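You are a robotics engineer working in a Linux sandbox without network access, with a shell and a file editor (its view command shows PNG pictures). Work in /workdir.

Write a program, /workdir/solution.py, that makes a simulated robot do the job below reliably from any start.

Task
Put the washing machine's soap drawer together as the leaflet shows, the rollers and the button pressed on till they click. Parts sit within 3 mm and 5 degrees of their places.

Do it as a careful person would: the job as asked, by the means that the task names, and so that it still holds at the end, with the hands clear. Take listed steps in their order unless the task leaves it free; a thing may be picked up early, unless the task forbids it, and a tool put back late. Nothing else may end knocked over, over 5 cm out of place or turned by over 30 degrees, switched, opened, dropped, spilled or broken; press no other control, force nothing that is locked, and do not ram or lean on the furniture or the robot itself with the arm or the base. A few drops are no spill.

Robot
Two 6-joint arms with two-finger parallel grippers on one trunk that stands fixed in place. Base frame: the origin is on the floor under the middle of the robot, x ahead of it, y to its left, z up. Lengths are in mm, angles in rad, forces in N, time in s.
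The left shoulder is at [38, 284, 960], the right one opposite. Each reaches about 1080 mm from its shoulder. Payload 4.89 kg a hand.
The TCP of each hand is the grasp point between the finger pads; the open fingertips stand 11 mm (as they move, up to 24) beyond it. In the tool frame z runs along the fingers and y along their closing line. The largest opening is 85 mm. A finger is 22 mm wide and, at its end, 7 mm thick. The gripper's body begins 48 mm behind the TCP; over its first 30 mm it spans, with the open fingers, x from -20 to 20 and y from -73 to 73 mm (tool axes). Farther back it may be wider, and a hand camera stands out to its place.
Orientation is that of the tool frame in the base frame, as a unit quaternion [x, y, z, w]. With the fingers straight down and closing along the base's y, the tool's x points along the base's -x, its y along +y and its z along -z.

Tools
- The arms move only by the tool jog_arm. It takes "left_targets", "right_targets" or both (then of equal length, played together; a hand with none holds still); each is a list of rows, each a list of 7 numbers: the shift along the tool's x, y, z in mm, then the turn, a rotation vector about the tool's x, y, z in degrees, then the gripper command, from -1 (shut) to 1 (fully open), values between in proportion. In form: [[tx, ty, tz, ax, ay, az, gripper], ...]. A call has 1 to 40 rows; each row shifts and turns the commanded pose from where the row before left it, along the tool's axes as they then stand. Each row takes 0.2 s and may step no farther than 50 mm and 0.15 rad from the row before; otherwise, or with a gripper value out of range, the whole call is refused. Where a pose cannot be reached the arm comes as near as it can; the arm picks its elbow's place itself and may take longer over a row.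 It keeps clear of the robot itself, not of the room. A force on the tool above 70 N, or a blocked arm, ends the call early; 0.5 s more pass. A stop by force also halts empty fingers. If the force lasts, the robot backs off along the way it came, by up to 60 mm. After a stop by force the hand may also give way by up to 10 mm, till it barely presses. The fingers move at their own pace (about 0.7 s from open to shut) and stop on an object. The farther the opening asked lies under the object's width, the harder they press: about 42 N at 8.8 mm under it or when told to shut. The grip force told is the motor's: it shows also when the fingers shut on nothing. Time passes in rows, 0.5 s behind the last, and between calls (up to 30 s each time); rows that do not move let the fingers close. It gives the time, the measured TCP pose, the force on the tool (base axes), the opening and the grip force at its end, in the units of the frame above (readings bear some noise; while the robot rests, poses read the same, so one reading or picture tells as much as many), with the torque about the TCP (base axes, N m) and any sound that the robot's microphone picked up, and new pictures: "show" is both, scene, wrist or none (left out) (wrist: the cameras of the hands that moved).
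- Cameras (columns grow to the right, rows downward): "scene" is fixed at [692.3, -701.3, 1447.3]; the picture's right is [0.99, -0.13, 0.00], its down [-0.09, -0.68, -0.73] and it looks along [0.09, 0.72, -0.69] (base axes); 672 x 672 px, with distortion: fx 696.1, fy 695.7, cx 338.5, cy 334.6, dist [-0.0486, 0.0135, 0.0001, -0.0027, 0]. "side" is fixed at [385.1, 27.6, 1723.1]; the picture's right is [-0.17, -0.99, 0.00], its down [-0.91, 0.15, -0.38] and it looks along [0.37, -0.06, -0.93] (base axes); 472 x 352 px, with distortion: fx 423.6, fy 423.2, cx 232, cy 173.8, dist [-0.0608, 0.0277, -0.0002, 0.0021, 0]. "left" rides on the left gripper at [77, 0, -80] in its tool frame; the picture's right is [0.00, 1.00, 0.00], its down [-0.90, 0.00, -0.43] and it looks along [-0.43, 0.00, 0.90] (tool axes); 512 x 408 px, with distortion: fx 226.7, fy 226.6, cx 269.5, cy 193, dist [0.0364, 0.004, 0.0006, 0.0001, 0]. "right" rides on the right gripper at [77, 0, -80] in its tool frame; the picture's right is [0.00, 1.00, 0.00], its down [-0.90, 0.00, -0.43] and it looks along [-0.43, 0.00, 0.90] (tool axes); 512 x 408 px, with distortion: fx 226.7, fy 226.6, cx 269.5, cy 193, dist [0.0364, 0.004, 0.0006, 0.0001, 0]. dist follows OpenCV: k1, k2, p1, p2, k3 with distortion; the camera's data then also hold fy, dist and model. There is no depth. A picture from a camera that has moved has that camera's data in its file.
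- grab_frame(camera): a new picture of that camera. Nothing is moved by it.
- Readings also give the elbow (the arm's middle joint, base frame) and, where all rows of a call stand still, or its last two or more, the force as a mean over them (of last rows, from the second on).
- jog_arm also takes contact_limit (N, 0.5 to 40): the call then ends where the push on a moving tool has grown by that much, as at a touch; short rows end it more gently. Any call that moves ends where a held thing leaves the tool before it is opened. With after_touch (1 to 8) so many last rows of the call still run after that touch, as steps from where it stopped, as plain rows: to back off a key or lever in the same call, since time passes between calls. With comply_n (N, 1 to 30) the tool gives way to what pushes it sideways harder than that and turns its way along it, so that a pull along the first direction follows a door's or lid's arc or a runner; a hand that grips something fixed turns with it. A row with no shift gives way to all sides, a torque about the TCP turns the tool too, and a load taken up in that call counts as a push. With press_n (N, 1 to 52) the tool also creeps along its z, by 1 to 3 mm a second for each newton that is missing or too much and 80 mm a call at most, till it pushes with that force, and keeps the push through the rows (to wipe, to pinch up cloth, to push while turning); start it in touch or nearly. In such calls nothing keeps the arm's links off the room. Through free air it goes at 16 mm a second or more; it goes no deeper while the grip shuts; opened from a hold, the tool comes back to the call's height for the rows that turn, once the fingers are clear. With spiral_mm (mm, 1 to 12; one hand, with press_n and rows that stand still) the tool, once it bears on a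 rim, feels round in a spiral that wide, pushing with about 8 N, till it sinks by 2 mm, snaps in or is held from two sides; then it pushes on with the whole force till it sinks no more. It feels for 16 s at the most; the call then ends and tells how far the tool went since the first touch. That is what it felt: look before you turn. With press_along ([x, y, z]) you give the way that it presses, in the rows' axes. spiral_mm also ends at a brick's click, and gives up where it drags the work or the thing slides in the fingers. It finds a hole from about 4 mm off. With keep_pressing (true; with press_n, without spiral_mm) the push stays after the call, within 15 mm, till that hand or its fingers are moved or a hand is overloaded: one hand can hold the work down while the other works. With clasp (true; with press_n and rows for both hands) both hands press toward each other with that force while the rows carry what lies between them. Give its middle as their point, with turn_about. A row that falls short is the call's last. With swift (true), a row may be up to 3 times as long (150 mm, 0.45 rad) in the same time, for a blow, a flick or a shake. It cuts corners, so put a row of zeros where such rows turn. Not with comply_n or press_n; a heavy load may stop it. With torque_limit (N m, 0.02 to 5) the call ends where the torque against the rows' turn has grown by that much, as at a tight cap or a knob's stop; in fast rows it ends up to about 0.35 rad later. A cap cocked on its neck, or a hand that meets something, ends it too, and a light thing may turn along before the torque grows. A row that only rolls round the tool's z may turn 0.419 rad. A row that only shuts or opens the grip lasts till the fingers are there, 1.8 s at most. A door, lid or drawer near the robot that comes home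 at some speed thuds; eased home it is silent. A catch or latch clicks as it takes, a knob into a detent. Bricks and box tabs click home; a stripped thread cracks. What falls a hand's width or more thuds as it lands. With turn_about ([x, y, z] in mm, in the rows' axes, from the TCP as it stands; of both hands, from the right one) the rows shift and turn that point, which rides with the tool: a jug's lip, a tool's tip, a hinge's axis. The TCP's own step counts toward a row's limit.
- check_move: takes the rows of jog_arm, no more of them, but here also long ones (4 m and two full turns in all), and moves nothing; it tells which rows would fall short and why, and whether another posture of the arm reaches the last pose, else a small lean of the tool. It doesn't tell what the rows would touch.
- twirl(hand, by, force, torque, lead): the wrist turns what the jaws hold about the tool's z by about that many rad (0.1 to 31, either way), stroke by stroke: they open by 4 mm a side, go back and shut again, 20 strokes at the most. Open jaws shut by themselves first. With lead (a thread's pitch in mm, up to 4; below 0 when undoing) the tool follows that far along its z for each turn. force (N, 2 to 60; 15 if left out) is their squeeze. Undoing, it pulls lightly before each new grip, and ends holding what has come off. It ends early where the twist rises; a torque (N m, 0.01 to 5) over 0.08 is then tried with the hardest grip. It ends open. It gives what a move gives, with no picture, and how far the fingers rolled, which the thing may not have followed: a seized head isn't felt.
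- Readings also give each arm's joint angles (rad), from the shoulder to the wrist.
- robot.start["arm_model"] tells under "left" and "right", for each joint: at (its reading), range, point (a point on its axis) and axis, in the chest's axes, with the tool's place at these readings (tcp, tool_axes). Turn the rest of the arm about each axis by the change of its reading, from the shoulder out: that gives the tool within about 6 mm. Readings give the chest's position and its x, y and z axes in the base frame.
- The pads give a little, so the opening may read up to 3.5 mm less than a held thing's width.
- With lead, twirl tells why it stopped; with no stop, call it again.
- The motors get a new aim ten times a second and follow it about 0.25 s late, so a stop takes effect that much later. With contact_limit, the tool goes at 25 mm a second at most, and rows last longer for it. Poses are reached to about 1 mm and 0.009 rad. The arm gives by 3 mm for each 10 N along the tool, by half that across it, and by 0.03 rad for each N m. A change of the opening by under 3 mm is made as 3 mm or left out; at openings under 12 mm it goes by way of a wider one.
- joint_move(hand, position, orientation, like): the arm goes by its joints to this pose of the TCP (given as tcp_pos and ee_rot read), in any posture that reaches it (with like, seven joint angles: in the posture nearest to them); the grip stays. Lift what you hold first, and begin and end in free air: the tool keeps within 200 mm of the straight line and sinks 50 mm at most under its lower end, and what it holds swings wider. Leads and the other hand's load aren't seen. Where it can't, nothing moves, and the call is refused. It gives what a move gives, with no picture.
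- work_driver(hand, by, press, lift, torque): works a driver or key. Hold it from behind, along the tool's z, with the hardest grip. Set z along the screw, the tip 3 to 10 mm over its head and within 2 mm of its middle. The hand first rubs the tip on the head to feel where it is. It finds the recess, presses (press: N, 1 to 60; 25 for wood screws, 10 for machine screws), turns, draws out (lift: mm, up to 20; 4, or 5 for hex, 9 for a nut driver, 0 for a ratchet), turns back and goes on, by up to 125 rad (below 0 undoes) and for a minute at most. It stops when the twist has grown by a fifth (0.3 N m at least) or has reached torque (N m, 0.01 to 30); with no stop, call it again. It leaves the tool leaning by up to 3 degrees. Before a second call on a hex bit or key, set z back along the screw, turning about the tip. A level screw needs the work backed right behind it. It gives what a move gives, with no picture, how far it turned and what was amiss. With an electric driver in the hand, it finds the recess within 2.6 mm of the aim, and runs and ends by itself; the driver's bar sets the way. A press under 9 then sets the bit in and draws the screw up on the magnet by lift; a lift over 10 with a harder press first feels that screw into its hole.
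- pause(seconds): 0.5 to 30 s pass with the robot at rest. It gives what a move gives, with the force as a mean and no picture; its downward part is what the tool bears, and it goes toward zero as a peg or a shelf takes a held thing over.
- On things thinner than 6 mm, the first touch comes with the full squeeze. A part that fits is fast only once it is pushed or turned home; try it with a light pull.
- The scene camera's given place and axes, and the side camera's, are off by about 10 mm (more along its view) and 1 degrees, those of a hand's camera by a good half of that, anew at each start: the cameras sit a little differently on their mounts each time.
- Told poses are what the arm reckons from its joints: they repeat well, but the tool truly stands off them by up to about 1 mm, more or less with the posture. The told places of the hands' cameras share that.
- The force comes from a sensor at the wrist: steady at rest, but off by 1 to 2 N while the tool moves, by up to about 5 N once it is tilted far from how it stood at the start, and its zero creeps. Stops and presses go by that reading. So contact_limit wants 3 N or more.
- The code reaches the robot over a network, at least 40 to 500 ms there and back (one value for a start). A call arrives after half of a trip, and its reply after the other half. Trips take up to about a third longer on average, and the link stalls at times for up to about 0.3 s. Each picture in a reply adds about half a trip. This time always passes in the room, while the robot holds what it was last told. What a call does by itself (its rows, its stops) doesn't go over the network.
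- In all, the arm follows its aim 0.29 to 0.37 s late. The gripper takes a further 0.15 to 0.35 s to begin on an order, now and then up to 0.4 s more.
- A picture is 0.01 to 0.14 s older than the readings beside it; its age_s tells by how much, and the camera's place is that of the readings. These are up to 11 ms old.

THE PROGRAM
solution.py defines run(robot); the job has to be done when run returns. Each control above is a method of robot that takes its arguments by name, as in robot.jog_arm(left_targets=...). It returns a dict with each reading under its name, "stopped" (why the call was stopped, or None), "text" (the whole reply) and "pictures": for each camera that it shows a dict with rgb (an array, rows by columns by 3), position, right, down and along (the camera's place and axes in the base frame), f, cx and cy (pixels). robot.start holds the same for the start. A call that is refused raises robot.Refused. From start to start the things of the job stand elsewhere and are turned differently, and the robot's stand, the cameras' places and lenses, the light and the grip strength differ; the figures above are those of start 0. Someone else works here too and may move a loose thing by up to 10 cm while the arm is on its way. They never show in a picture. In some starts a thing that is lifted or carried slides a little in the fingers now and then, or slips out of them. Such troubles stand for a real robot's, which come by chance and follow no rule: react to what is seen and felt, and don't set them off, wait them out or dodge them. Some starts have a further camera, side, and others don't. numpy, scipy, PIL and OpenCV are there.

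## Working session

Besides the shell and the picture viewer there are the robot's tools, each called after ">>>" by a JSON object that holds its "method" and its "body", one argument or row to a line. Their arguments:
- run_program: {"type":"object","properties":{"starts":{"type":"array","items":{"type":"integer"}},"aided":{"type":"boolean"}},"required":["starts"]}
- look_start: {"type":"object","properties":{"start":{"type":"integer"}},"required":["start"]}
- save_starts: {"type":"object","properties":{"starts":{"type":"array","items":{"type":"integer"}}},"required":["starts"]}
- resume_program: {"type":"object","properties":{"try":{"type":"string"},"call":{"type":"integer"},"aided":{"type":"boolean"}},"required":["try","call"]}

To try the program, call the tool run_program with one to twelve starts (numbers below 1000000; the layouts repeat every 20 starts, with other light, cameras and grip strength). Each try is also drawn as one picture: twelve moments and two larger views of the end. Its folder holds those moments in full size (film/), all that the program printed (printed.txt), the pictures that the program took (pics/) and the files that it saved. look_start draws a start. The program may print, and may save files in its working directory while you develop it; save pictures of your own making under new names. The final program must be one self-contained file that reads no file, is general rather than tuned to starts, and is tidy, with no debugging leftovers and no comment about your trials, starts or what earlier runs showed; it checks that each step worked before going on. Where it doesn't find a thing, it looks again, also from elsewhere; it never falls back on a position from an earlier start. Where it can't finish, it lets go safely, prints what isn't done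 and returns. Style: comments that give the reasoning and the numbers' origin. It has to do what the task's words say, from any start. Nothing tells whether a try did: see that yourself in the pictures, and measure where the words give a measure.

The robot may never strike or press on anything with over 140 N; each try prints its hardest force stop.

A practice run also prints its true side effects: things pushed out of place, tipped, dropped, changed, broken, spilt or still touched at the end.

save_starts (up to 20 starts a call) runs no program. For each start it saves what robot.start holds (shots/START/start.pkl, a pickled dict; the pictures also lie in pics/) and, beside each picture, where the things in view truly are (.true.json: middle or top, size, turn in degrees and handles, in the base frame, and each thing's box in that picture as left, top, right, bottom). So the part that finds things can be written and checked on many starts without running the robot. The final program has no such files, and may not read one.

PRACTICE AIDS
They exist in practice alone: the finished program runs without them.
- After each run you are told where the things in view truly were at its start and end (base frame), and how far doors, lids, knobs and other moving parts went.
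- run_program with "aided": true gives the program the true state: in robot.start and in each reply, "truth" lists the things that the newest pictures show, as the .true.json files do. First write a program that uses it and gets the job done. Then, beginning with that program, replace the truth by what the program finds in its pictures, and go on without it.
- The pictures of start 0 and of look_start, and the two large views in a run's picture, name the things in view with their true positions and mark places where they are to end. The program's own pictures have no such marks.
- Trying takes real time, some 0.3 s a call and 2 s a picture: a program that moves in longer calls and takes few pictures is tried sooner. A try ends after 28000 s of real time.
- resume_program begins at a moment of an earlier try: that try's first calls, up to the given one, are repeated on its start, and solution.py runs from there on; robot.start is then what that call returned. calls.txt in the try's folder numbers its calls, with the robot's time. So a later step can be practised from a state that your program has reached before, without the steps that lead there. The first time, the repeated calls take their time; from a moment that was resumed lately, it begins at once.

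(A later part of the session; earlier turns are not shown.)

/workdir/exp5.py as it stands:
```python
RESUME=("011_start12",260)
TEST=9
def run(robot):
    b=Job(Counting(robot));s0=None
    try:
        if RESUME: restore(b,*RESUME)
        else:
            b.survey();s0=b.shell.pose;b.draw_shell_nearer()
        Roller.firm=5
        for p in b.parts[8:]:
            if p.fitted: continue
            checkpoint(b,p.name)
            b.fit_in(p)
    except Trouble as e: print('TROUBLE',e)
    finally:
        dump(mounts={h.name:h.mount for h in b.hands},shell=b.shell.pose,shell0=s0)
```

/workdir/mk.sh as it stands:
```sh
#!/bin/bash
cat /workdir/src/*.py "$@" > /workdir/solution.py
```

```bash
cd /workdir && cat src/e_hand.py src/f_bench.py
```

```text
# ---------------------------------------------------------------------------
# Moving
# ---------------------------------------------------------------------------

DOWN = turn(y=180)      # fingers straight down, closing along y, the camera on the robot's side
OPEN = 85.0
CAMERA = np.array([77.0, 0.0, -80.0])  # in the tool frame
LONGEST_STRETCH = 0.98  # share of the straight arm's length; it leaves the elbow bent by 0.4 rad
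WIDEST_ROLL = 165.0     # the last joint's range is 175 degrees either way


class Trouble(Exception):
    """A step did not work out."""


def lean_of(tool):
    """The rotation vector that leans fingers from straight down to where they point."""
    axis = np.cross(-UP, tool[:3, 2])
    return unit(axis) * math.degrees(math.atan2(np.linalg.norm(axis), -tool[2, 2]))


def heading_of(tool):
    return yaw_of(turn(*-lean_of(tool)) @ tool @ DOWN)


def posed(position, yaw=0.0, lean=(0.0, 0.0, 0.0)):
    return shift(*position) @ turn(*lean) @ turn(z=yaw) @ DOWN


class Hand:
    """One arm with its gripper and camera."""

    def __init__(self, robot, name):
        self.robot, self.name = robot, name
        self.side = 1 if name == "left" else -1
        model = robot.start["arm_model"][name]
        points, level_axis = np.array(model["point"]), np.array(model["axis"][1])
        self.base = points[0] + robot.start["chest position"]
        self.offset = abs((points[5] - points[0]) @ level_axis)
        self.upper, self.fore = (np.linalg.norm(np.cross(points[b] - points[a], level_axis)) for a, b in ((1, 3), (3, 4)))
        self.wrist_link = np.linalg.norm(np.cross(points[6] - points[5], model["axis"][6]))
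        self.length = abs((model["tcp"] - points[5]) @ model["axis"][6])
        self.mount = np.eye(4)
        self.table = TABLE
        self.clicks = 0         # how many were heard while this hand moved
        self.read(robot.start)
        self.aim = self.tool  # the commanded pose, from which each call's rows count
        self.opening = min(self.width, OPEN)

    def read(self, reply):
        self.tool = shift(*reply[self.name + "_tcp_pos"])
        self.tool[:3, :3] = Rotation.from_quat(reply[self.name + "_ee_rot"]).as_matrix()
        self.width = reply[self.name + "_grip_width"]
        self.force = np.array(reply[self.name + "_force"])
        self.reply = reply
        return reply

    def posture(self, tool):
        """For this tool pose: how stretched the arm is, the last joint's roll, and the arm's joints."""
        wrist = apply(tool, [0, 0, -self.length])
        x, y = (wrist - self.base)[:2]
        heading = math.atan2(y, x) + self.side * math.asin(min(1.0, self.offset / math.hypot(x, y)))
        ahead = np.array([math.cos(heading), math.sin(heading), 0.0])
        sideways = np.cross(UP, ahead)
        link = unit(np.cross(tool[:3, 2], sideways))
        inner_wrist = wrist - self.wrist_link * link
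        forearm_end = inner_wrist + self.side * self.offset * sideways
        span = np.linalg.norm(forearm_end - self.base)
        line = (forearm_end - self.base) / span
        part = (span ** 2 + self.upper ** 2 - self.fore ** 2) / (2 * span)
        elbow = self.base + part * line + math.sqrt(max(self.upper ** 2 - part ** 2, 0)) * np.cross(line, sideways)
        roll = math.degrees(math.atan2(-tool[:3, 1] @ link, -tool[:3, 0] @ link))
        return span / (self.upper + self.fore), roll, [elbow, forearm_end, inner_wrist, wrist, apply(tool, [0, 0, -70])]

    def reaches(self, tool):
        stretch, roll, _ = self.posture(tool)
        return stretch <= LONGEST_STRETCH and abs(roll) <= WIDEST_ROLL

    def within_reach(self, tool):
        """The pose, drawn level toward the shoulder as far as need be."""
        inward = unit((self.base - tool[:3, 3]) * [1, 1, 0])
        while self.posture(tool)[0] > LONGEST_STRETCH and np.linalg.norm((tool[:3, 3] - self.base)[:2]) > 400:
            tool = shift(*4 * inward) @ tool
        return tool

    def coordinates(self, tool):
        """Position, yaw (counted the way that the last joint has to turn) and the lean in the yawed axes.

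        Between two poses with the same lean in these terms, what the hand holds stays upright.
        """
        yaw = heading_of(tool)
        yaw += 360 * round((self.posture(tool)[1] - 20 * self.side - yaw) / 360)
        return np.r_[tool[:3, 3], yaw, lean_of(turn(z=-yaw) @ tool)]

    def rows(self, poses, speed=220.0):
        """jog_arm rows through these poses at speed mm/s. A row lasts 0.2 s."""
        rows, last = [], self.aim
        for goal in poses:
            start = self.coordinates(last)
            way = self.coordinates(goal) - start
            count = math.ceil(max(np.linalg.norm(way[:3]) / (0.2 * speed),
                                  (abs(way[3]) + np.linalg.norm(way[4:])) / 8.0, 1))
            for k in range(1, count + 1):
                at = start + way * k / count
                pose = shift(*at[:3]) @ turn(z=at[3]) @ turn(*at[4:]) @ DOWN
                rows.append(self.row(inv(last) @ pose))
                last = pose
        return rows

    def row(self, step=np.eye(4)):
        return [*step[:3, 3].tolist(), *rotvec(step).tolist(), 2 * self.opening / OPEN - 1]

    def jog(self, rows, **options):
        """Plays the rows, 40 to a call. Returns whether a touch that was felt for ended them."""
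        for first in range(0, len(rows), 40):
            batch, last_call = rows[first:first + 40], first + 40 >= len(rows)
            settings = {key: value for key, value in options.items() if last_call or key != "show"}
            reply = self.read(self.robot.jog_arm(**{self.name + "_targets": batch}, **settings))
            self.clicks += "snap" in reply["text"] or "click" in reply["text"]
            for row in batch:
                self.aim = self.aim @ shift(*row[:3]) @ turn(*row[3:6])
            # Under load the arm gives by about half a millimetre for each newton.
            astray = np.linalg.norm(self.tool[:3, 3] - self.aim[:3, 3]) > 8 + np.linalg.norm(self.force)
            if reply["stopped"] or astray:
                self.aim = self.tool
                if not (reply["stopped"] and "contact_limit" in options):
                    raise Trouble("the %s hand did not get there: %s" % (self.name, reply["stopped"] or "it fell short"))
                return True
        return False

    def move(self, *poses, speed=220.0, rest=0, **options):
        return self.jog(self.rows(poses, speed) + [self.row()] * rest, **options)

    def grip(self, opening):
        self.opening = float(np.clip(opening, 0, OPEN))
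        self.jog([self.row()] * 2)

    def rise(self, height, speed=80.0):
        self.move(self.within_reach(shift(z=height) @ self.aim), speed=speed)

    def push(self, idle, limit, done):
        """Pushes straight down, about 5 N more at each step, till done() or till the force passes the limit.

        idle is the force reading in free air. The hand gives way to whatever pushes it sideways.
        """
        for _ in range(60):
            force = self.force - idle
            note("   push", self.tool, force, self.clicks, self.width)
            if done() or force[2] > limit:
                return
            self.move(shift(*0.1 * force[:2], -2.5) @ self.aim, speed=15, rest=1)

    def relax(self):
        """Takes the load off the arm without moving the tool."""
        self.move(self.tool, speed=30)

    def look(self, *poses, **options):
        """Goes through the poses, comes to rest and takes a picture."""
        self.move(*poses, rest=1, show="wrist", **options)
        pictures = self.reply.get("pictures") or {}
        if self.name not in pictures:
            pictures = self.robot.grab_frame(camera=self.name)["pictures"]
        # The joints' play scatters the tool round the commanded pose, so a running mean tells where that is.
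        self.aim = nudged(self.aim, 0.35 * step_between(self.aim, self.tool, np.zeros(3)), self.aim[:3, 3])
        return View(pictures[self.name], self, self.tool, self.width)

    def viewing(self, point, tool, height, slant=10.0):
        """A pose turned like tool, with the TCP at that height, whose camera sees the point.

        slant is the line of sight's angle from the fingers; from about 28 degrees on they hide things.
        """
        sight = tool[:3, :3] @ [-math.sin(math.radians(slant)), 0, math.cos(math.radians(slant))]
        offset = tool[:3, :3] @ CAMERA
        pose = tool.copy()
        pose[:3, 3] = point + sight * (height + offset[2] - point[2]) / sight[2] - offset
        return self.within_reach(pose)

    def route(self, goal, height):
        """The way to the goal: straight up to the height, across, and straight down."""
        up, over = (shift(z=max(height - pose[2, 3], 0)) @ pose for pose in (self.aim, goal))
        way = [self.within_reach(up)] * bool(up[2, 3] > self.aim[2, 3] + 3)
        return way + [self.within_reach(over)] * bool(over[2, 3] > goal[2, 3] + 3) + [goal]


# ---------------------------------------------------------------------------
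# Where things are
# ---------------------------------------------------------------------------

BENCH = (540.0, 1020.0, -520.0, 640.0)  # the part of the bench that the arms can work on: x0, x1, y0, y1
CLEAR = 88.0  # height of the way across it: the tallest thing, the panel on its tray, is 72 high


def around(pose, reach):
    x, y = pose[:2, 3]
    return x - reach, x + reach, y - reach, y + reach


def labels_match(pose, views):
    """How well the pockets' floors show their colours, which tells the shell's front from its rear."""
    shares = []
    for view in views:
        for colour, x in POCKETS.items():
            points = apply(pose, box(x + np.linspace(-18, 18, 5), np.linspace(-13, 13, 4), (FLOOR + 1,)))
            points = points[view.shows(points, [(SHELL, pose)])]
            if len(points):
                shares.append(colour_share(view.sample(view.project(points)[None]), colour)[0])
    return float(np.concatenate(shares).mean()) if shares else 0.0


class Bench:
    """The two hands and what they know about the things before them."""

    def __init__(self, robot):
        self.hands = [Hand(robot, "left"), Hand(robot, "right")]
        self.shell = Shell("shell", "white")
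        self.trays = []
        self.parts = leaflet_order(self.shell)
        self.sweeps = 0

    def solids(self, *but):
        """(shape, pose) of all that has been found."""
        return [(thing.shape, thing.pose) for thing in [self.shell] + self.parts
                if thing.pose is not None and thing not in but]

    def set_pose(self, thing, pose):
        """Notes a thing's pose; what is fitted in it goes along."""
        for part in self.parts:
            if part.fitted and part.host is thing:
                self.set_pose(part, pose @ inv(thing.pose) @ part.pose)
        thing.pose = pose

    def park(self, hand):
        """Out of the other arm's way, and off the bench."""
        rest = posed((520, 470 * hand.side, 1000))
        if np.abs(hand.aim - rest).max() > 5:
            hand.move(*hand.route(rest, 900))

    def use(self, hand):
        for other in self.hands:
            if other is not hand:
                self.park(other)

    def travel(self, hand, goal, hang=35.0):
        """The way to the goal, with what hangs so far below the TCP passing over everything."""
        return hand.route(goal, hand.table + CLEAR + hang)

    def sweep(self, hand):
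        """Pictures of the hand's half of the bench from five places, other ones each time."""
        self.use(hand)
        hand.opening = OPEN
        ys = (450, 400, 270, 140, 80) if hand.side > 0 else (-380, -340, -230, -110, -50)
        inward = (0, 70, -50)[self.sweeps // 2 % 3] * hand.side
        self.sweeps += 1
        return [hand.look(*hand.route(hand.within_reach(posed((x, y - inward, 980))), 900))
                for x, y in zip((640, 860, 760, 640, 850), ys)]

    def look_round(self, hand, point, height=210.0):
        """Three poses from which the hand sees the point from different sides."""
        return [hand.viewing(point, posed(point, yaw * hand.side, (0, -10, 0)), hand.table + height, 4)
                for yaw in (-55, 0, 55)]

    def fit_shell(self, guess, views, sigma, reaches=(5, 3, 2)):
        contents = [(part.shape, guess @ inv(self.shell.pose) @ part.pose) for part in self.parts if part.fitted]
        return Fit(SHELL, guess, views, sigma, reaches, contents)

    def sight_shell(self, view):
        """The shell's fit in one picture, wherever it stands and even if the camera's mount is unknown, or None."""
        sigma = (15, 15, 15, 1.5, 1.5, 5)
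        fits = [self.fit_shell(guess @ turn(z=flip), [view], sigma)
                for guess in candidates(SHELL, "white", shift(z=TABLE), range(0, 360, 3), [view], BENCH, 2)
                for flip in (0, 180)]
        if not fits:
            return None
        # The long walls match almost as well when shifted along themselves.
        best = max(fits, key=lambda fit: fit.quality + 0.3 * labels_match(fit.pose, [view]))
        best = max((self.fit_shell(best.pose @ shift(x=x), [view], sigma) for x in (-12, 0, 12)),
                   key=lambda fit: fit.quality)
        return best if best.quality > 0.55 and best.count > 200 and labels_match(best.pose, [view]) > 0.4 else None

    def calibrate(self, hand, views):
        """Finds the shell in the pictures, then sees it from all round to learn the camera's mount.

        Returns whether the sightings agree; they don't if the shell was moved meanwhile.
        """
        sighted = [(fit.quality * fit.count, fit.pose, view) for view in views for fit in [self.sight_shell(view)] if fit]
        sightings, misses = [], np.zeros(0)
        if sighted:
            _, self.shell.pose, view = max(sighted, key=lambda entry: entry[0])
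            sightings.append((view, inv(view.camera) @ self.shell.pose))
        if self.shell.pose is None:
            return False
        # Rolling the hand shows the mount's errors across the fingers, leaning it those along them.
        for yaw, lean in ((0, (0, -22, 0)), (0, (20, 0, 0)), (0, (-20, 0, 0)), (0, (0, 14, 0)),
                          (65, (0, -10, 0)), (120, (0, -10, 0)), (-65, (0, -10, 0)), (-120, (0, -10, 0))):
            middle = apply(self.shell.pose, SHELL.middle)
            view = hand.look(hand.viewing(middle, posed(middle, yaw * hand.side, lean), 910, slant=6))
            fit = self.fit_shell(self.shell.pose, [view], (10, 10, 10, 1.5, 1.5, 2), (10, 6, 3, 2))
            if fit.quality < 0.6:
                fit = self.sight_shell(view)
            if fit:
                sightings.append((view, inv(view.camera) @ fit.pose))
                self.shell.pose, misses = solve_mount(hand, sightings)
        note("calib", hand.name, misses, self.shell.pose, hand.mount)
        if np.sum(misses < 1.5) < 7 or misses.max() > 4:
            hand.mount = np.eye(4)
            return False
        hand.table = self.shell.pose[2, 3]
        return True

    def survey(self):
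        views = []
        for hand in self.hands:
            for _ in range(4):
                sweep = self.sweep(hand)
                if self.calibrate(hand, sweep):
                    break
            else:
                raise Trouble("the shell was not found")
            views += sweep
        self.find_loose(views)

    def refit_shell(self, views):
        """Refines the shell's pose, level on the bench. Returns whether it is still about where it was."""
        guess = shift(*self.shell.pose[:2, 3], views[0].hand.table) @ turn(z=yaw_of(self.shell.pose))
        fit = self.fit_shell(guess, views, (3, 3, 0.2, 0.05, 0.05, 1.5))
        if fit.quality < 0.75:
            wider = self.fit_shell(guess, views, (8, 8, 0.2, 0.05, 0.05, 4), (14, 8, 5, 3, 2))
            fit = wider if wider.quality > fit.quality + 0.05 else fit
        note("shell", fit.quality, fit.count, step_between(self.shell.pose, fit.pose, SHELL.middle))
        if fit.quality > 0.6:
            self.set_pose(self.shell, fit.pose)
        return fit.quality > 0.6

    def find_shell(self, hand):
        """Looks for a shell that has been moved."""
        for height in (220, 280):
            views = []
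            for pose in self.look_round(hand, apply(self.shell.pose, SHELL.middle), height):
                views.append(hand.look(*hand.route(pose, hand.table + 200)))
            fits = [fit for fit in map(self.sight_shell, views) if fit]
            note("find shell", [(f.quality, f.count, f.pose) for f in fits])
            if fits:
                self.set_pose(self.shell, max(fits, key=lambda fit: fit.quality).pose)
                if self.refit_shell(views):
                    return
        raise Trouble("the shell was not found")

    def fit(self, thing, guess, views, slack=4.0):
        """The thing's fit near the guess, with a merit that also counts its colour.

        It is taken to stand level, unless a tilt (it may rest on a tray's rim) fits clearly better.
        """
        middle = apply(guess, thing.shape.middle)
        others = [(shape, pose) for shape, pose in self.solids(thing)
                  if np.linalg.norm(apply(pose, shape.middle) - middle) < shape.radius + thing.shape.radius + 60]
        outline = apply(guess, thing.shape.points[::7])
        views = sorted(views, key=lambda view: np.linalg.norm(view.camera[:3, 3] - middle)
                       / (view.shows(outline, others).mean() + 0.01))[:5]
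        angle = min(8.0, math.degrees(slack / thing.shape.radius))
        fit = Fit(thing.shape, guess, views, (slack, slack, 3, 0.05, 0.05, angle), (5, 3, 2), others)
        if isinstance(thing, Part) and fit.quality > 0.2:
            tilted = Fit(thing.shape, fit.pose, views, (3, 3, 3, 8, 8, 4), (4, 3, 2), others)
            if tilted.quality > fit.quality + 0.04 and np.linalg.norm(rotvec(tilted.pose @ inv(fit.pose))[:2]) > 3:
                fit = tilted
        fit.colour = colour_match(thing.shape, thing.colour, fit.pose, views, others)
        fit.merit = (fit.quality * min(1.0, fit.colour / 0.55) * min(1.0, fit.count / 30)
                     * (1 - 0.5 * surround_match(thing.shape, thing.colour, fit.pose, views)))
        return fit

    def overlaps(self, thing, pose):
        """Whether the thing would take up the room of another."""
        inside = apply(pose, thing.shape.skin - 1.4 * thing.shape.skin_normals)
        return any(np.mean(shape.depth(apply(inv(other), inside)) > 0) > 0.04 for shape, other in self.solids(thing))

    def search(self, part, views, area):
        """All fits of the part standing upright in the area, the best first."""
        rest = shift(z=views[0].hand.table + FLOOR / 2)
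        big = part.shape.radius > 60
        yaws = np.arange(0, 360 / part.fold, 2 if big else 6) if part.fold < ROUND else [0]
        guesses = candidates(part.shape, part.colour, rest, yaws, views, area, 2 if big else 8, self.solids(part))
        if part.fold == 1:
            guesses += [guess @ turn(z=180) for guess in guesses]
        fits = [self.fit(part, guess, views) for guess in guesses]
        return sorted((fit for fit in fits if not self.overlaps(part, fit.pose)), key=lambda fit: -fit.merit)

    def find_loose(self, views):
        """Finds the trays and all parts that are still to be fitted."""
        self.trays = find_trays(views, BENCH, self.shell.pose[2, 3])
        loose = [part for part in self.parts if not part.fitted]
        for part in loose:
            part.pose = None
        # Big and brightly coloured parts first: their holes and walls could pass for the small plain ones.
        for part in sorted(loose, key=lambda part: (part.colour in ("grey", "black") or part.shape is TUBE,
                                                    -len(part.shape.skin))):
            fits = self.search(part, views, BENCH)
            note("find", part.name, [(f.merit, f.quality, f.colour, f.count, f.pose) for f in fits[:2]])
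            if fits and fits[0].merit > 0.35:
                part.pose = fits[0].pose

    def look_for(self, part, near):
        """Looks for a loose part round the place where it was last, then all over the bench."""
        part.pose = None
        if near is not None:
            hand = min(self.hands, key=lambda hand: np.linalg.norm(near[:2, 3] - hand.base[:2]))
            self.use(hand)
            hand.opening = OPEN
            views = [hand.look(*self.travel(hand, pose)) for pose in self.look_round(hand, near[:3, 3])]
            fits = self.search(part, views, around(near, 130))
            note("look for", part.name, [(f.merit, f.quality, f.colour, f.count, f.pose) for f in fits[:2]])
            if fits and fits[0].merit > 0.5:
                part.pose = fits[0].pose
                return
        self.find_loose([view for hand in self.hands for view in self.sweep(hand)])
        if part.pose is None:
            raise Trouble("it was not found")
```

```bash
cd /workdir && cat src/g_plan.py src/h_job.py
```

```text
# ---------------------------------------------------------------------------
# Choosing how to hold and how to press
# ---------------------------------------------------------------------------

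GAP = 6.0  # room on either side of a part while the fingers come down or leave
ARM = Shape([box((50, 100), (-26, 26), (-112, -60)), lathe((45, -110), (60, -130), (60, -220), count=12)], spacing=5.0)


def clearance(tool, width, solids, table):
    """The least room (mm) between the gripper with its camera, and the bench with the solids on it."""
    shape = hand_shape(width)
    points = apply(tool, np.vstack([shape.points, shape.skin, ARM.points, ARM.skin]))
    room = points[:, 2].min() - table
    for shape, pose in solids:
        corners = apply(pose, shape.corners)
        near = points[((points > corners.min(0) - 8) & (points < corners.max(0) + 8)).all(1)]
        if len(near):
            room = min(room, -shape.depth(apply(inv(pose), near)).max())
    return room


def facings(thing, spots):
    """(pose at the spot with the fingers down, opening) for each way round that makes a difference."""
    for point, closing, width in spots:
        for sign in (1,) if thing.fold > 1 else (1, -1):
            yield posed(point, math.degrees(math.atan2(-sign * closing[0], sign * closing[1]))), width


def grasps(thing):
    """(cost, tool pose in the thing's frame, width): deep and upright ones cost least.

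    The fingers may pitch about their closing line, which takes the wrist nearer to the shoulder.
    """
    for facing, width in facings(thing, thing.pinches):
        for pitch in range(-40, 41, 8):
            for depth in (13, 10, 7.5, 5.5, 4):
                # The lower corner of a pitched fingertip goes that deep below the pinch point.
                beyond = (depth - 11 * abs(math.sin(math.radians(pitch)))) / math.cos(math.radians(pitch))
                if beyond > -1:
                    yield (abs(pitch) / 12 + 10 / (beyond + 4),
                           facing @ turn(y=pitch) @ shift(z=beyond - tip_of(width)), width)


def touches(thing, spots):
    """(cost, tool pose in the thing's frame, opening) with the fingertips, or their lower edge, on a spot."""
    for facing, width in facings(thing, spots):
        for pitch in range(-32, 33, 8):
            yield abs(pitch) / 8, facing @ turn(y=pitch) @ shift(x=11 * np.sign(pitch), z=-tip_of(width)), width


def pose_cost(hand, tool, margin):
    """Infinite out of reach, and high with a stretched arm, a wound-up wrist or the camera far ahead."""
    stretch, roll, _ = hand.posture(shift(z=30) @ tool)
    if stretch > LONGEST_STRETCH - 0.006 * margin or abs(roll) > WIDEST_ROLL - 5 * margin:
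        return math.inf
    # The leaflet stands close behind the things and slopes away by over 0.6 mm for each mm of height.
    camera = apply(tool, CAMERA)
    ahead = camera[0] + 25 - tool[0, 3] - 0.6 * (camera[2] - 25 - hand.table)
    return 25 * max(stretch - 0.93, 0) + (roll / 120) ** 2 + max(ahead - 25, 0) / 12


def best_turn(hand, thing, pose, grasp, openings, solids, spare=0, margin=1):
    """The cheapest of the thing's like poses for this grasp: (cost, turn, how far above it to let go).

    With margin 1 there is a millimetre to spare all round, with 0 the hand may just brush past.
    """
    options = sorted((pose_cost(hand, pose @ like @ grasp, margin) + short / 4, k, short)
                     for k, like in enumerate(thing.turns) for short in {0, min(2.5, spare), spare / 2, spare})
    best = (math.inf, None, 0)
    for cost, k, short in options:
        if cost >= best[0]:
            break
        tool = shift(z=short) @ pose @ thing.turns[k] @ grasp
        room = math.inf
        for opening in openings:
            if room > 1.5 * margin - 0.5:
                room = min(room, clearance(tool, opening, solids, hand.table))
        cost += max(4 / max(room, 0.1) - 1, 0)
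        if room > 1.5 * margin - 0.5 and cost < best[0]:
            best = (cost, thing.turns[k], short)
    return best


Plan = collections.namedtuple("Plan", "cost hand turn grasp width")


def plan_move(bench, thing, goal, spare=0):
    """The cheapest way to take the thing that is in reach and clear of everything at both ends, or None."""
    solids = bench.solids(thing) + bench.trays
    best = Plan(math.inf, *[None] * 4)
    for cost, grasp, width in sorted(grasps(thing), key=lambda option: option[0]):
        for hand in bench.hands:
            if cost < best.cost:
                openings = (width + 2 * GAP, width)
                pick_cost, like, _ = best_turn(hand, thing, thing.pose, grasp, openings, solids)
                if cost + pick_cost < best.cost:
                    total = cost + pick_cost + best_turn(hand, thing, goal, grasp, openings, solids, spare)[0]
                    if total < best.cost:
                        best = Plan(total, hand, like, grasp, width)
    return best if best.hand else None


def plan_touch(bench, thing, pose, spots, hands):
    """The cheapest way to set fingertips on one of the spots of the thing in this pose, or None."""
    solids = bench.solids(thing) + bench.trays
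    best = Plan(math.inf, *[None] * 4)
    for cost, touch, width in sorted(touches(thing, spots), key=lambda option: option[0]):
        for hand in hands:
            if cost < best.cost:
                more, like, _ = best_turn(hand, thing, pose, touch, [width], solids)
                if cost + more < best.cost:
                    best = Plan(cost + more, hand, like, touch, width)
    return best if best.hand else None


def arms_apart(*hands_and_tools):
    """The least distance between the two arms' middle lines and cameras at these tool poses."""
    lines = []
    for hand, tool in hands_and_tools:
        joints = hand.posture(tool)[2] + [apply(tool, CAMERA)]
        lines.append(np.vstack([along(start, end, 20) for start, end in zip(joints, joints[1:])]))
    return np.linalg.norm(lines[0][:, None] - lines[1], axis=2).min()


def plan_press(bench, part):
    """Plans for the hand that presses on the part and, if need be, for one that holds the shell down.

    The rollers' pins stand outside the shell's foot, so a push of over 25 N on them would tip it.
    The other hand then rests on the opposite wall.
    """
    side = part.seat[1, 3] if part.host is bench.shell else 0
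    if abs(side) < 78:
        return plan_touch(bench, part, part.home, part.presses, bench.hands), None
    best, least = (None, None), math.inf
    for presser, holder in itertools.permutations(bench.hands):
        press = plan_touch(bench, part, part.home, part.presses, [presser])
        for x, closing in itertools.product((-70, 0, 70), (X, Y)) if press else ():
            hold = plan_touch(bench, bench.shell, bench.shell.pose, [((x, -np.sign(side) * 76.5, 40), closing, 0)], [holder])
            if hold:
                # The arms' links are up to 120 mm thick.
                apart = arms_apart((presser, part.home @ press.turn @ press.grasp), (holder, bench.shell.pose @ hold.grasp))
                cost = press.cost + hold.cost + max(220 - apart, 0) / 20
                if apart > 140 and cost < least:
                    best, least = (press, hold), cost
    return best

# ---------------------------------------------------------------------------
# The job
# ---------------------------------------------------------------------------

ATTEMPTS = 6
HARDEST_PUSH = 55.0  # N: push fits take 45 at most, and the robot stops by itself at 70
OFFSETS = ((0, 0), (0, 0), (1, 0), (-1, 0), (0, 1), (0, -1))  # mm aside, for tries that end on a rim


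def lowest(shape, pose):
    return apply(pose, shape.corners)[:, 2].min()


class Load:
    """A thing in a hand. held is its pose in the tool frame, origin the pose that it was taken from."""

    def __init__(self, thing, plan):
        self.thing, self.hand, self.width = thing, plan.hand, plan.width
        self.origin = thing.pose @ plan.turn
        # Shutting pads centre and square the thing, but leave it where it is within their plane.
        missed = step_between(np.eye(4), inv(self.hand.tool) @ self.origin @ plan.grasp, np.zeros(3))
        self.held = nudged(inv(plan.grasp), missed * [1, 0, 1, 0, 1, 0], np.zeros(3))
        self.quality = 1.0

    @property
    def pose(self):
        return self.hand.tool @ self.held

    @property
    def hang(self):
        return self.hand.tool[2, 3] - lowest(self.thing.shape, self.pose)

    @property
    def is_held(self):
        """The pads give by up to 3.5 mm; on nothing they shut further."""
        return max(self.width - 4.5, 1.5) < self.hand.width < self.width + 1.5

    def check(self):
        if not self.is_held:
            raise Trouble("it is not in the fingers")

    def tool_for(self, pose):
        return pose @ inv(self.held)

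    def look(self, *poses, **options):
        """Takes a picture like Hand.look, and finds in it how the thing sits in the fingers now."""
        view = self.hand.look(*poses, **options)
        self.check()
        pads = np.array([0, 0, tip_of(self.width) - 4])
        down = unit(-view.tool[2, :3] * [1, 0, 1])
        axes = view.tool[:3, :3] @ np.c_[np.cross(Y, down), Y, down]

        def fit_from(slide, pitch):
            # Between flat pads a thing can only slide in their plane and pitch about the closing line.
            guess = view.tool @ nudged(self.held, np.r_[slide * down, 0, pitch, 0], pads)
            return Fit(self.thing.shape, guess, [view], (0.7, 0.4, 1.5, 0.4, 1.0, 0.4), (6, 3, 2), axes=axes)

        fit = fit_from(0, 0)
        if fit.quality < self.quality - 0.08:
            other = max((fit_from(slide, pitch) for slide in (-3, 0, 3, 6, 9) for pitch in (-16, -8, 0, 8, 16)),
                        key=lambda fit: fit.quality)
            fit = other if other.quality > fit.quality + 0.1 else fit
        note("held", fit.quality, fit.count, step_between(self.held, inv(view.tool) @ fit.pose, apply(inv(self.held), pads)), view.width)
        if fit.quality > 0.45:
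            self.held, self.quality = inv(view.tool) @ fit.pose, fit.quality
        view.in_the_way.append((self.thing.shape, view.tool @ self.held, 0.5))
        return view


class Job(Bench):

    def __init__(self, robot):
        super().__init__(robot)
        self.load = None

    def take(self, thing, plan):
        """Looks at the thing from close by, twice, and shuts the fingers on it."""
        hand, grasp = plan.hand, plan.turn @ plan.grasp
        self.use(hand)
        hand.opening = OPEN
        spot = apply(thing.pose @ grasp, [0, 0, tip_of(plan.width)])
        views = [hand.look(*self.travel(hand, hand.viewing(spot, thing.pose @ grasp, hand.table + 125, slant=14)))]
        self.confirm(thing, views)
        rise = apply(thing.pose, thing.shape.corners)[:, 2].max() + 30 - (thing.pose @ grasp)[2, 3]
        views.append(hand.look(*self.travel(hand, shift(z=rise) @ thing.pose @ grasp)))
        self.confirm(thing, views)
        hand.opening = plan.width + 2 * GAP
        hand.move(shift(z=rise) @ thing.pose @ grasp, rest=3)
        if hand.move(thing.pose @ grasp, speed=25, contact_limit=5):
            note("met", step_between(thing.pose @ grasp, hand.tool, np.zeros(3)), hand.force)
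            raise Trouble("the fingers met something")
        hand.grip(plan.width - 10)
        note("gripped", hand.width, hand.force, step_between(thing.pose @ grasp, hand.tool, np.zeros(3)))
        self.load = Load(thing, plan)
        self.load.check()
        return self.load

    def confirm(self, thing, views):
        """Refines the thing's pose, provided that the newest picture shows it where it was."""
        newest = self.fit(thing, thing.pose, views[-1:])
        note("confirm", newest.merit, newest.quality, newest.count, newest.pose)
        moved = np.linalg.norm((newest.pose - thing.pose)[:2, 3])
        if newest.merit < 0.42 or len(views) > 1 and moved > 2.5:
            raise Trouble("it is not where it was")
        self.set_pose(thing, self.fit(thing, newest.pose, views).pose if len(views) > 1 else newest.pose)

    def lift(self, load):
        hand = load.hand
        height = hand.table + CLEAR - lowest(load.thing.shape, load.pose)
        hand.rise(20, speed=50)
        load.look(hand.within_reach(shift(z=height - 20) @ hand.aim))

    def let_go(self):
        load, self.load = self.load, None
        load.hand.relax()
        load.thing.pose = load.pose
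        load.hand.grip(max(load.width, load.hand.width) + 2 * GAP)
        load.hand.rise(45)

    def set_down(self, load, pose):
        hand, goal = load.hand, load.tool_for(pose)
        if np.linalg.norm(hand.aim[:3, 3] - goal[:3, 3]) > 4:
            load.look(*self.travel(hand, shift(z=25) @ goal, load.hang))
            hand.move(shift(z=22) @ load.tool_for(pose), speed=40)
            hand.move(shift(z=-2) @ load.tool_for(pose), speed=15, contact_limit=4)
        self.let_go()

    def free_hands(self):
        """After trouble: puts back what is held and takes the hands straight up."""
        if self.load and self.load.is_held:
            self.set_down(self.load, self.load.origin)
        elif self.load:
            self.let_go()
        for hand in self.hands:
            if hand.aim[2, 3] < hand.table + CLEAR + 30:
                hand.rise(hand.table + CLEAR + 35 - hand.aim[2, 3])

    def draw_shell_nearer(self):
        """If the pins at the shell's rear are hard to reach, slides it toward the robot (by under 5 cm)."""
        plans = [plan_move(self, part, part.home) for part in self.parts if part.clicks and part.pose is not None]
        note("reach", [plan and plan.cost for plan in plans])
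        if all(plan and plan.cost < 6 for plan in plans):
            return
        others = self.solids(self.shell) + self.trays

        def room(pose):
            return min(-shape.depth(apply(inv(other) @ pose, SHELL.points)).max() for shape, other in others)

        goal = max((shift(-40, y) @ self.shell.pose for y in (0, 10, -10)), key=lambda pose: min(room(pose), 8))
        plan = plan_move(self, self.shell, goal)
        note("draw", room(goal), goal, plan and plan.cost)
        if plan and room(goal) > 2:
            load = self.take(self.shell, plan)
            load.hand.move(load.tool_for(goal), speed=25, contact_limit=15)
            self.let_go()
            self.find_shell(plan.hand)

    def line_up(self, load, seat):
        """Brings the part over its seat and looks from two heights. Returns whether the shell is there."""
        part, hand = load.thing, load.hand

        def over(height):
            return hand.within_reach(load.tool_for(shift(z=height) @ part.host.pose @ seat))

        high = max(part.entry + 15, hand.table + CLEAR - part.home[2, 3])
        if not self.refit_shell([load.look(*self.travel(hand, over(high), load.hang))]):
            return False
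        view = load.look(over(part.entry + 5), speed=25, contact_limit=6)
        if not self.refit_shell([view]):
            return False
        if part.host is not self.shell:
            fit = Fit(part.host.shape, part.host.pose, [view], (1, 1, 0.3, 0.1, 0.1, 1.5), (3, 2), self.solids(part.host, part))
            note("host", fit.quality, fit.count, inv(self.shell.pose) @ fit.pose)
            if fit.quality > 0.5:
                self.set_pose(part.host, fit.pose)
        return True

    def lower(self, load, goal, short):
        """Lowers the part toward the goal and pushes it in. Returns whether it got past the rims."""
        part, hand = load.thing, load.hand

        def height():
            return load.pose[2, 3] - goal[2, 3]

        hand.move(load.tool_for(shift(z=part.entry + 4) @ goal), speed=25, rest=2)
        idle, clicks = hand.force, hand.clicks
        touched = hand.move(load.tool_for(shift(z=short or -2) @ goal), speed=15, contact_limit=6)
        note("lowered", touched, inv(goal) @ load.pose, hand.force - idle, hand.reply["stopped"])
        load.check()
        if height() > part.guided:
            hand.push(idle, 9, lambda: height() < part.guided)
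        inside = height() <= max(part.guided, short + 1)
        if inside and (touched or not short):
            hand.push(idle, part.firm, lambda: height() < (short or -1.5) or hand.clicks > clicks)
        note("pushed", inside, inv(goal) @ load.pose)
        part.clicked = hand.clicks > clicks
        if not inside:
            hand.relax()
            hand.rise(part.entry + 5 - height(), speed=40)
        return inside

    def place(self, load):
        part, hand = load.thing, load.hand
        for offset in OFFSETS:
            cost, like, short = best_turn(hand, part, part.home, inv(load.held), (load.width + 2 * GAP, load.width),
                                          self.solids(part) + self.trays, part.spare, margin=0)
            note("seat", cost, short, offset)
            if like is None:
                raise Trouble("it can't be put in as it is held")
            if not self.line_up(load, part.seat @ like):
                self.find_shell(hand)
            elif self.lower(load, shift(*offset) @ part.home @ like, short):
                self.let_go()
                part.fitted = True
                return
        raise Trouble("it does not go in")

    def inspect(self, part, hand):
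        """Looks at a fitted part from two sides. Returns how far it stands above its seat."""
        self.use(hand)
        hand.opening = OPEN
        middle = apply(part.home, part.shape.middle)
        views = [hand.look(*self.travel(hand, hand.viewing(middle, hand.aim, hand.table + 130, slant=slant)))
                 for slant in (32, 5)]
        if not self.refit_shell(views):
            self.find_shell(hand)
            raise Trouble("the shell was moved")
        height = part.pose[2, 3] - part.home[2, 3]
        fit = max((Fit(part.shape, shift(z=z) @ part.home, views, (2, 2, 4, 3, 3, 3), (6, 3, 2), self.solids(part))
                   for z in sorted({0, round(max(height, 0)), *range(5, part.entry, 5)})),
                  key=lambda fit: fit.quality - 0.003 * abs(fit.pose[2, 3] - part.home[2, 3]))
        off = step_between(part.home, fit.pose, part.shape.middle)
        colour = colour_match(part.shape, part.colour, fit.pose, views, self.solids(part))
        note("inspect", fit.quality, colour, fit.count, off)
        if fit.quality < 0.45 or colour < 0.3 or np.linalg.norm(off[:2]) > 3 or np.linalg.norm(off[3:]) > 8:
            part.fitted = False
            raise Trouble("it is not on its seat")
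        part.pose = fit.pose
        return off[2]

    def touch(self, hand, goal, above=0.0):
        """Sets the fingertips on something that is at the goal or so far above it. Returns the idle force."""
        hand.move(shift(z=above + 6) @ goal, speed=60, rest=2)
        idle = hand.force
        if not hand.move(shift(z=-5) @ goal, speed=15, contact_limit=4):
            raise Trouble("the fingertips found nothing to press on")
        note("touch", hand.name, goal, hand.tool[2, 3] - goal[2, 3])
        return idle

    def press(self, part):
        """Presses the part home from above with the fingertips. Returns the hand and the height that it felt."""
        plan, hold = plan_press(self, part)
        if plan is None:
            raise Trouble("it can't be reached")
        hand, above = plan.hand, max(part.pose[2, 3] - part.home[2, 3], 0)
        self.use(hand)
        hand.opening = plan.width
        view = hand.look(*self.travel(hand, shift(z=above + 30) @ part.home @ plan.turn @ plan.grasp))
        if not self.refit_shell([view]):
            self.find_shell(hand)
            raise Trouble("the shell was moved")
        if hold:
            wall = self.shell.pose @ hold.grasp
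            hold.hand.opening = 0
            hold.hand.move(*self.travel(hold.hand, shift(z=30) @ wall))
            hold.hand.push(self.touch(hold.hand, wall), 7, lambda: hold.hand.tool[2, 3] < wall[2, 3] - 3)
        goal, clicks = part.home @ plan.turn @ plan.grasp, hand.clicks
        idle = self.touch(hand, goal, above)

        def height():
            return hand.tool[2, 3] - goal[2, 3]

        if part.clicks:
            hand.push(idle, HARDEST_PUSH, lambda: height() < -3 or hand.clicks > clicks + TEST)
            part.clicked = hand.clicks > clicks or hand.force[2] - idle[2] > HARDEST_PUSH and height() < 0.8
        else:
            hand.push(idle, HARDEST_PUSH, lambda: height() < 1.2)
            hand.push(idle, min(hand.force[2] - idle[2] + 8, HARDEST_PUSH), lambda: height() < -2)
        felt = height()
        note("pressed", felt, hand.force - idle, hand.clicks - clicks)
        hand.relax()
        hand.rise(40)
        return hand, felt

    def see_home(self, part, hand):
        """Checks a part that has been put in, and presses on it if it stands high or has not clicked."""
        height = self.inspect(part, hand)
        if height > 1.8 or part.clicks and not part.clicked:
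            hand, felt = self.press(part)
            height = self.inspect(part, hand)
            # The touch gauges the height better than the camera does.
            if felt > 2 or height > 3.5 or part.clicks and not part.clicked:
                raise Trouble("it is not home")

    def fit_in(self, part):
        hand = self.hands[0]
        for attempt in range(ATTEMPTS):
            try:
                self.free_hands()
                if not part.fitted:
                    if attempt or part.pose is None:
                        self.look_for(part, part.pose)
                    plan = plan_move(self, part, part.home, part.spare)
                    if plan is None:
                        raise Trouble("it can't be reached")
                    note("=====", part.name, plan.hand.name, plan.cost, plan.grasp)
                    hand, load = plan.hand, self.take(part, plan)
                    self.lift(load)
                    self.place(load)
                self.see_home(part, hand)
                return
            except Trouble as trouble:
                print("%s: %s" % (part.name, trouble))
                note("TROUBLE", part.name, trouble)
        raise Trouble("gave up on the " + part.name)
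```

```bash
cd /workdir && ./mk.sh dbg.py exp5.py && python -c "import solution" && rm -f log.txt && echo ok
```

```text
ok
```

>>> {"method": "resume_program", "body": {
  "try": "011_start12",
  "call": 260
}}

```text
start 12: the program ran to its end; ended at 877 s after 171 calls; force stops 0; side effects: none; picture: runs/013_start12/film.png
truly, at the start (base frame, mm): soap drawer shell middle [729.0, 17.0, 765.0], turned -91.0 degrees; blue softener insert middle [814.0, 219.0, 766.0], turned -86.0 degrees; white siphon tube middle [656.0, 208.0, 774.0], turned -86.0 degrees; blue softener cover middle [726.0, 213.0, 750.0], turned -86.0 degrees; pink bleach insert middle [807.0, 309.0, 766.0], turned -86.0 degrees; white siphon tube middle [650.0, 298.0, 774.0], turned -86.0 degrees; pink bleach cover middle [731.0, 322.0, 750.0], turned -4.0 degrees; blue liquid flap middle [759.0, -283.0, 772.0], turned -82.0 degrees; grey prewash comb middle [746.0, -184.0, 772.0], turned -82.0 degrees; white front panel middle [821.0, -225.0, 778.0], turned -82.0 degrees; black guide roller middle [685.0, -182.0, 751.0], turned -82.0 degrees; black guide roller middle [701.0, -301.0, 751.0], turned -82.0 degrees; orange release button middle [693.0, -242.0, 752.0], turned -82.0 degrees; panel tray middle [753.0, -234.0, 749.0], turned -82.0 degrees; cup tray middle [737.0, 259.0, 746.0], turned -86.0 degrees
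truly, at the end (base frame, mm): soap drawer shell middle [733.0, 17.0, 765.0], turned -90.0 degrees; blue softener insert middle [683.0, 17.0, 766.0], turned -90.0 degrees; white siphon tube middle [770.0, 17.0, 780.0], turned -96.0 degrees; blue softener cover middle [684.0, 16.0, 788.0], turned -90.0 degrees; pink bleach insert middle [769.0, 17.0, 766.0], turned -90.0 degrees; white siphon tube middle [683.0, 17.0, 780.0], turned -101.0 degrees; pink bleach cover middle [770.0, 17.0, 788.0], turned -90.0 degrees; blue liquid flap middle [765.0, 68.0, 772.0], turned 90.0 degrees; grey prewash comb middle [715.0, -33.0, 772.0], turned -90.0 degrees; white front panel middle [619.0, 16.0, 774.0], turned -90.0 degrees; black guide roller middle [826.0, -74.0, 770.0], turned -6.0 degrees; black guide roller middle [825.0, 110.0, 770.0], turned -125.0 degrees; orange release button middle [823.0, 18.0, 784.0], turned -82.0 degrees; cup tray middle [737.0, 259.0, 746.0], turned -86.0 degrees; panel tray middle [753.0, -234.0, 749.0], turned -82.0 degrees; soap drawer leaflet middle [1061.0, 13.0, 873.0], turned -96.0 degrees
```

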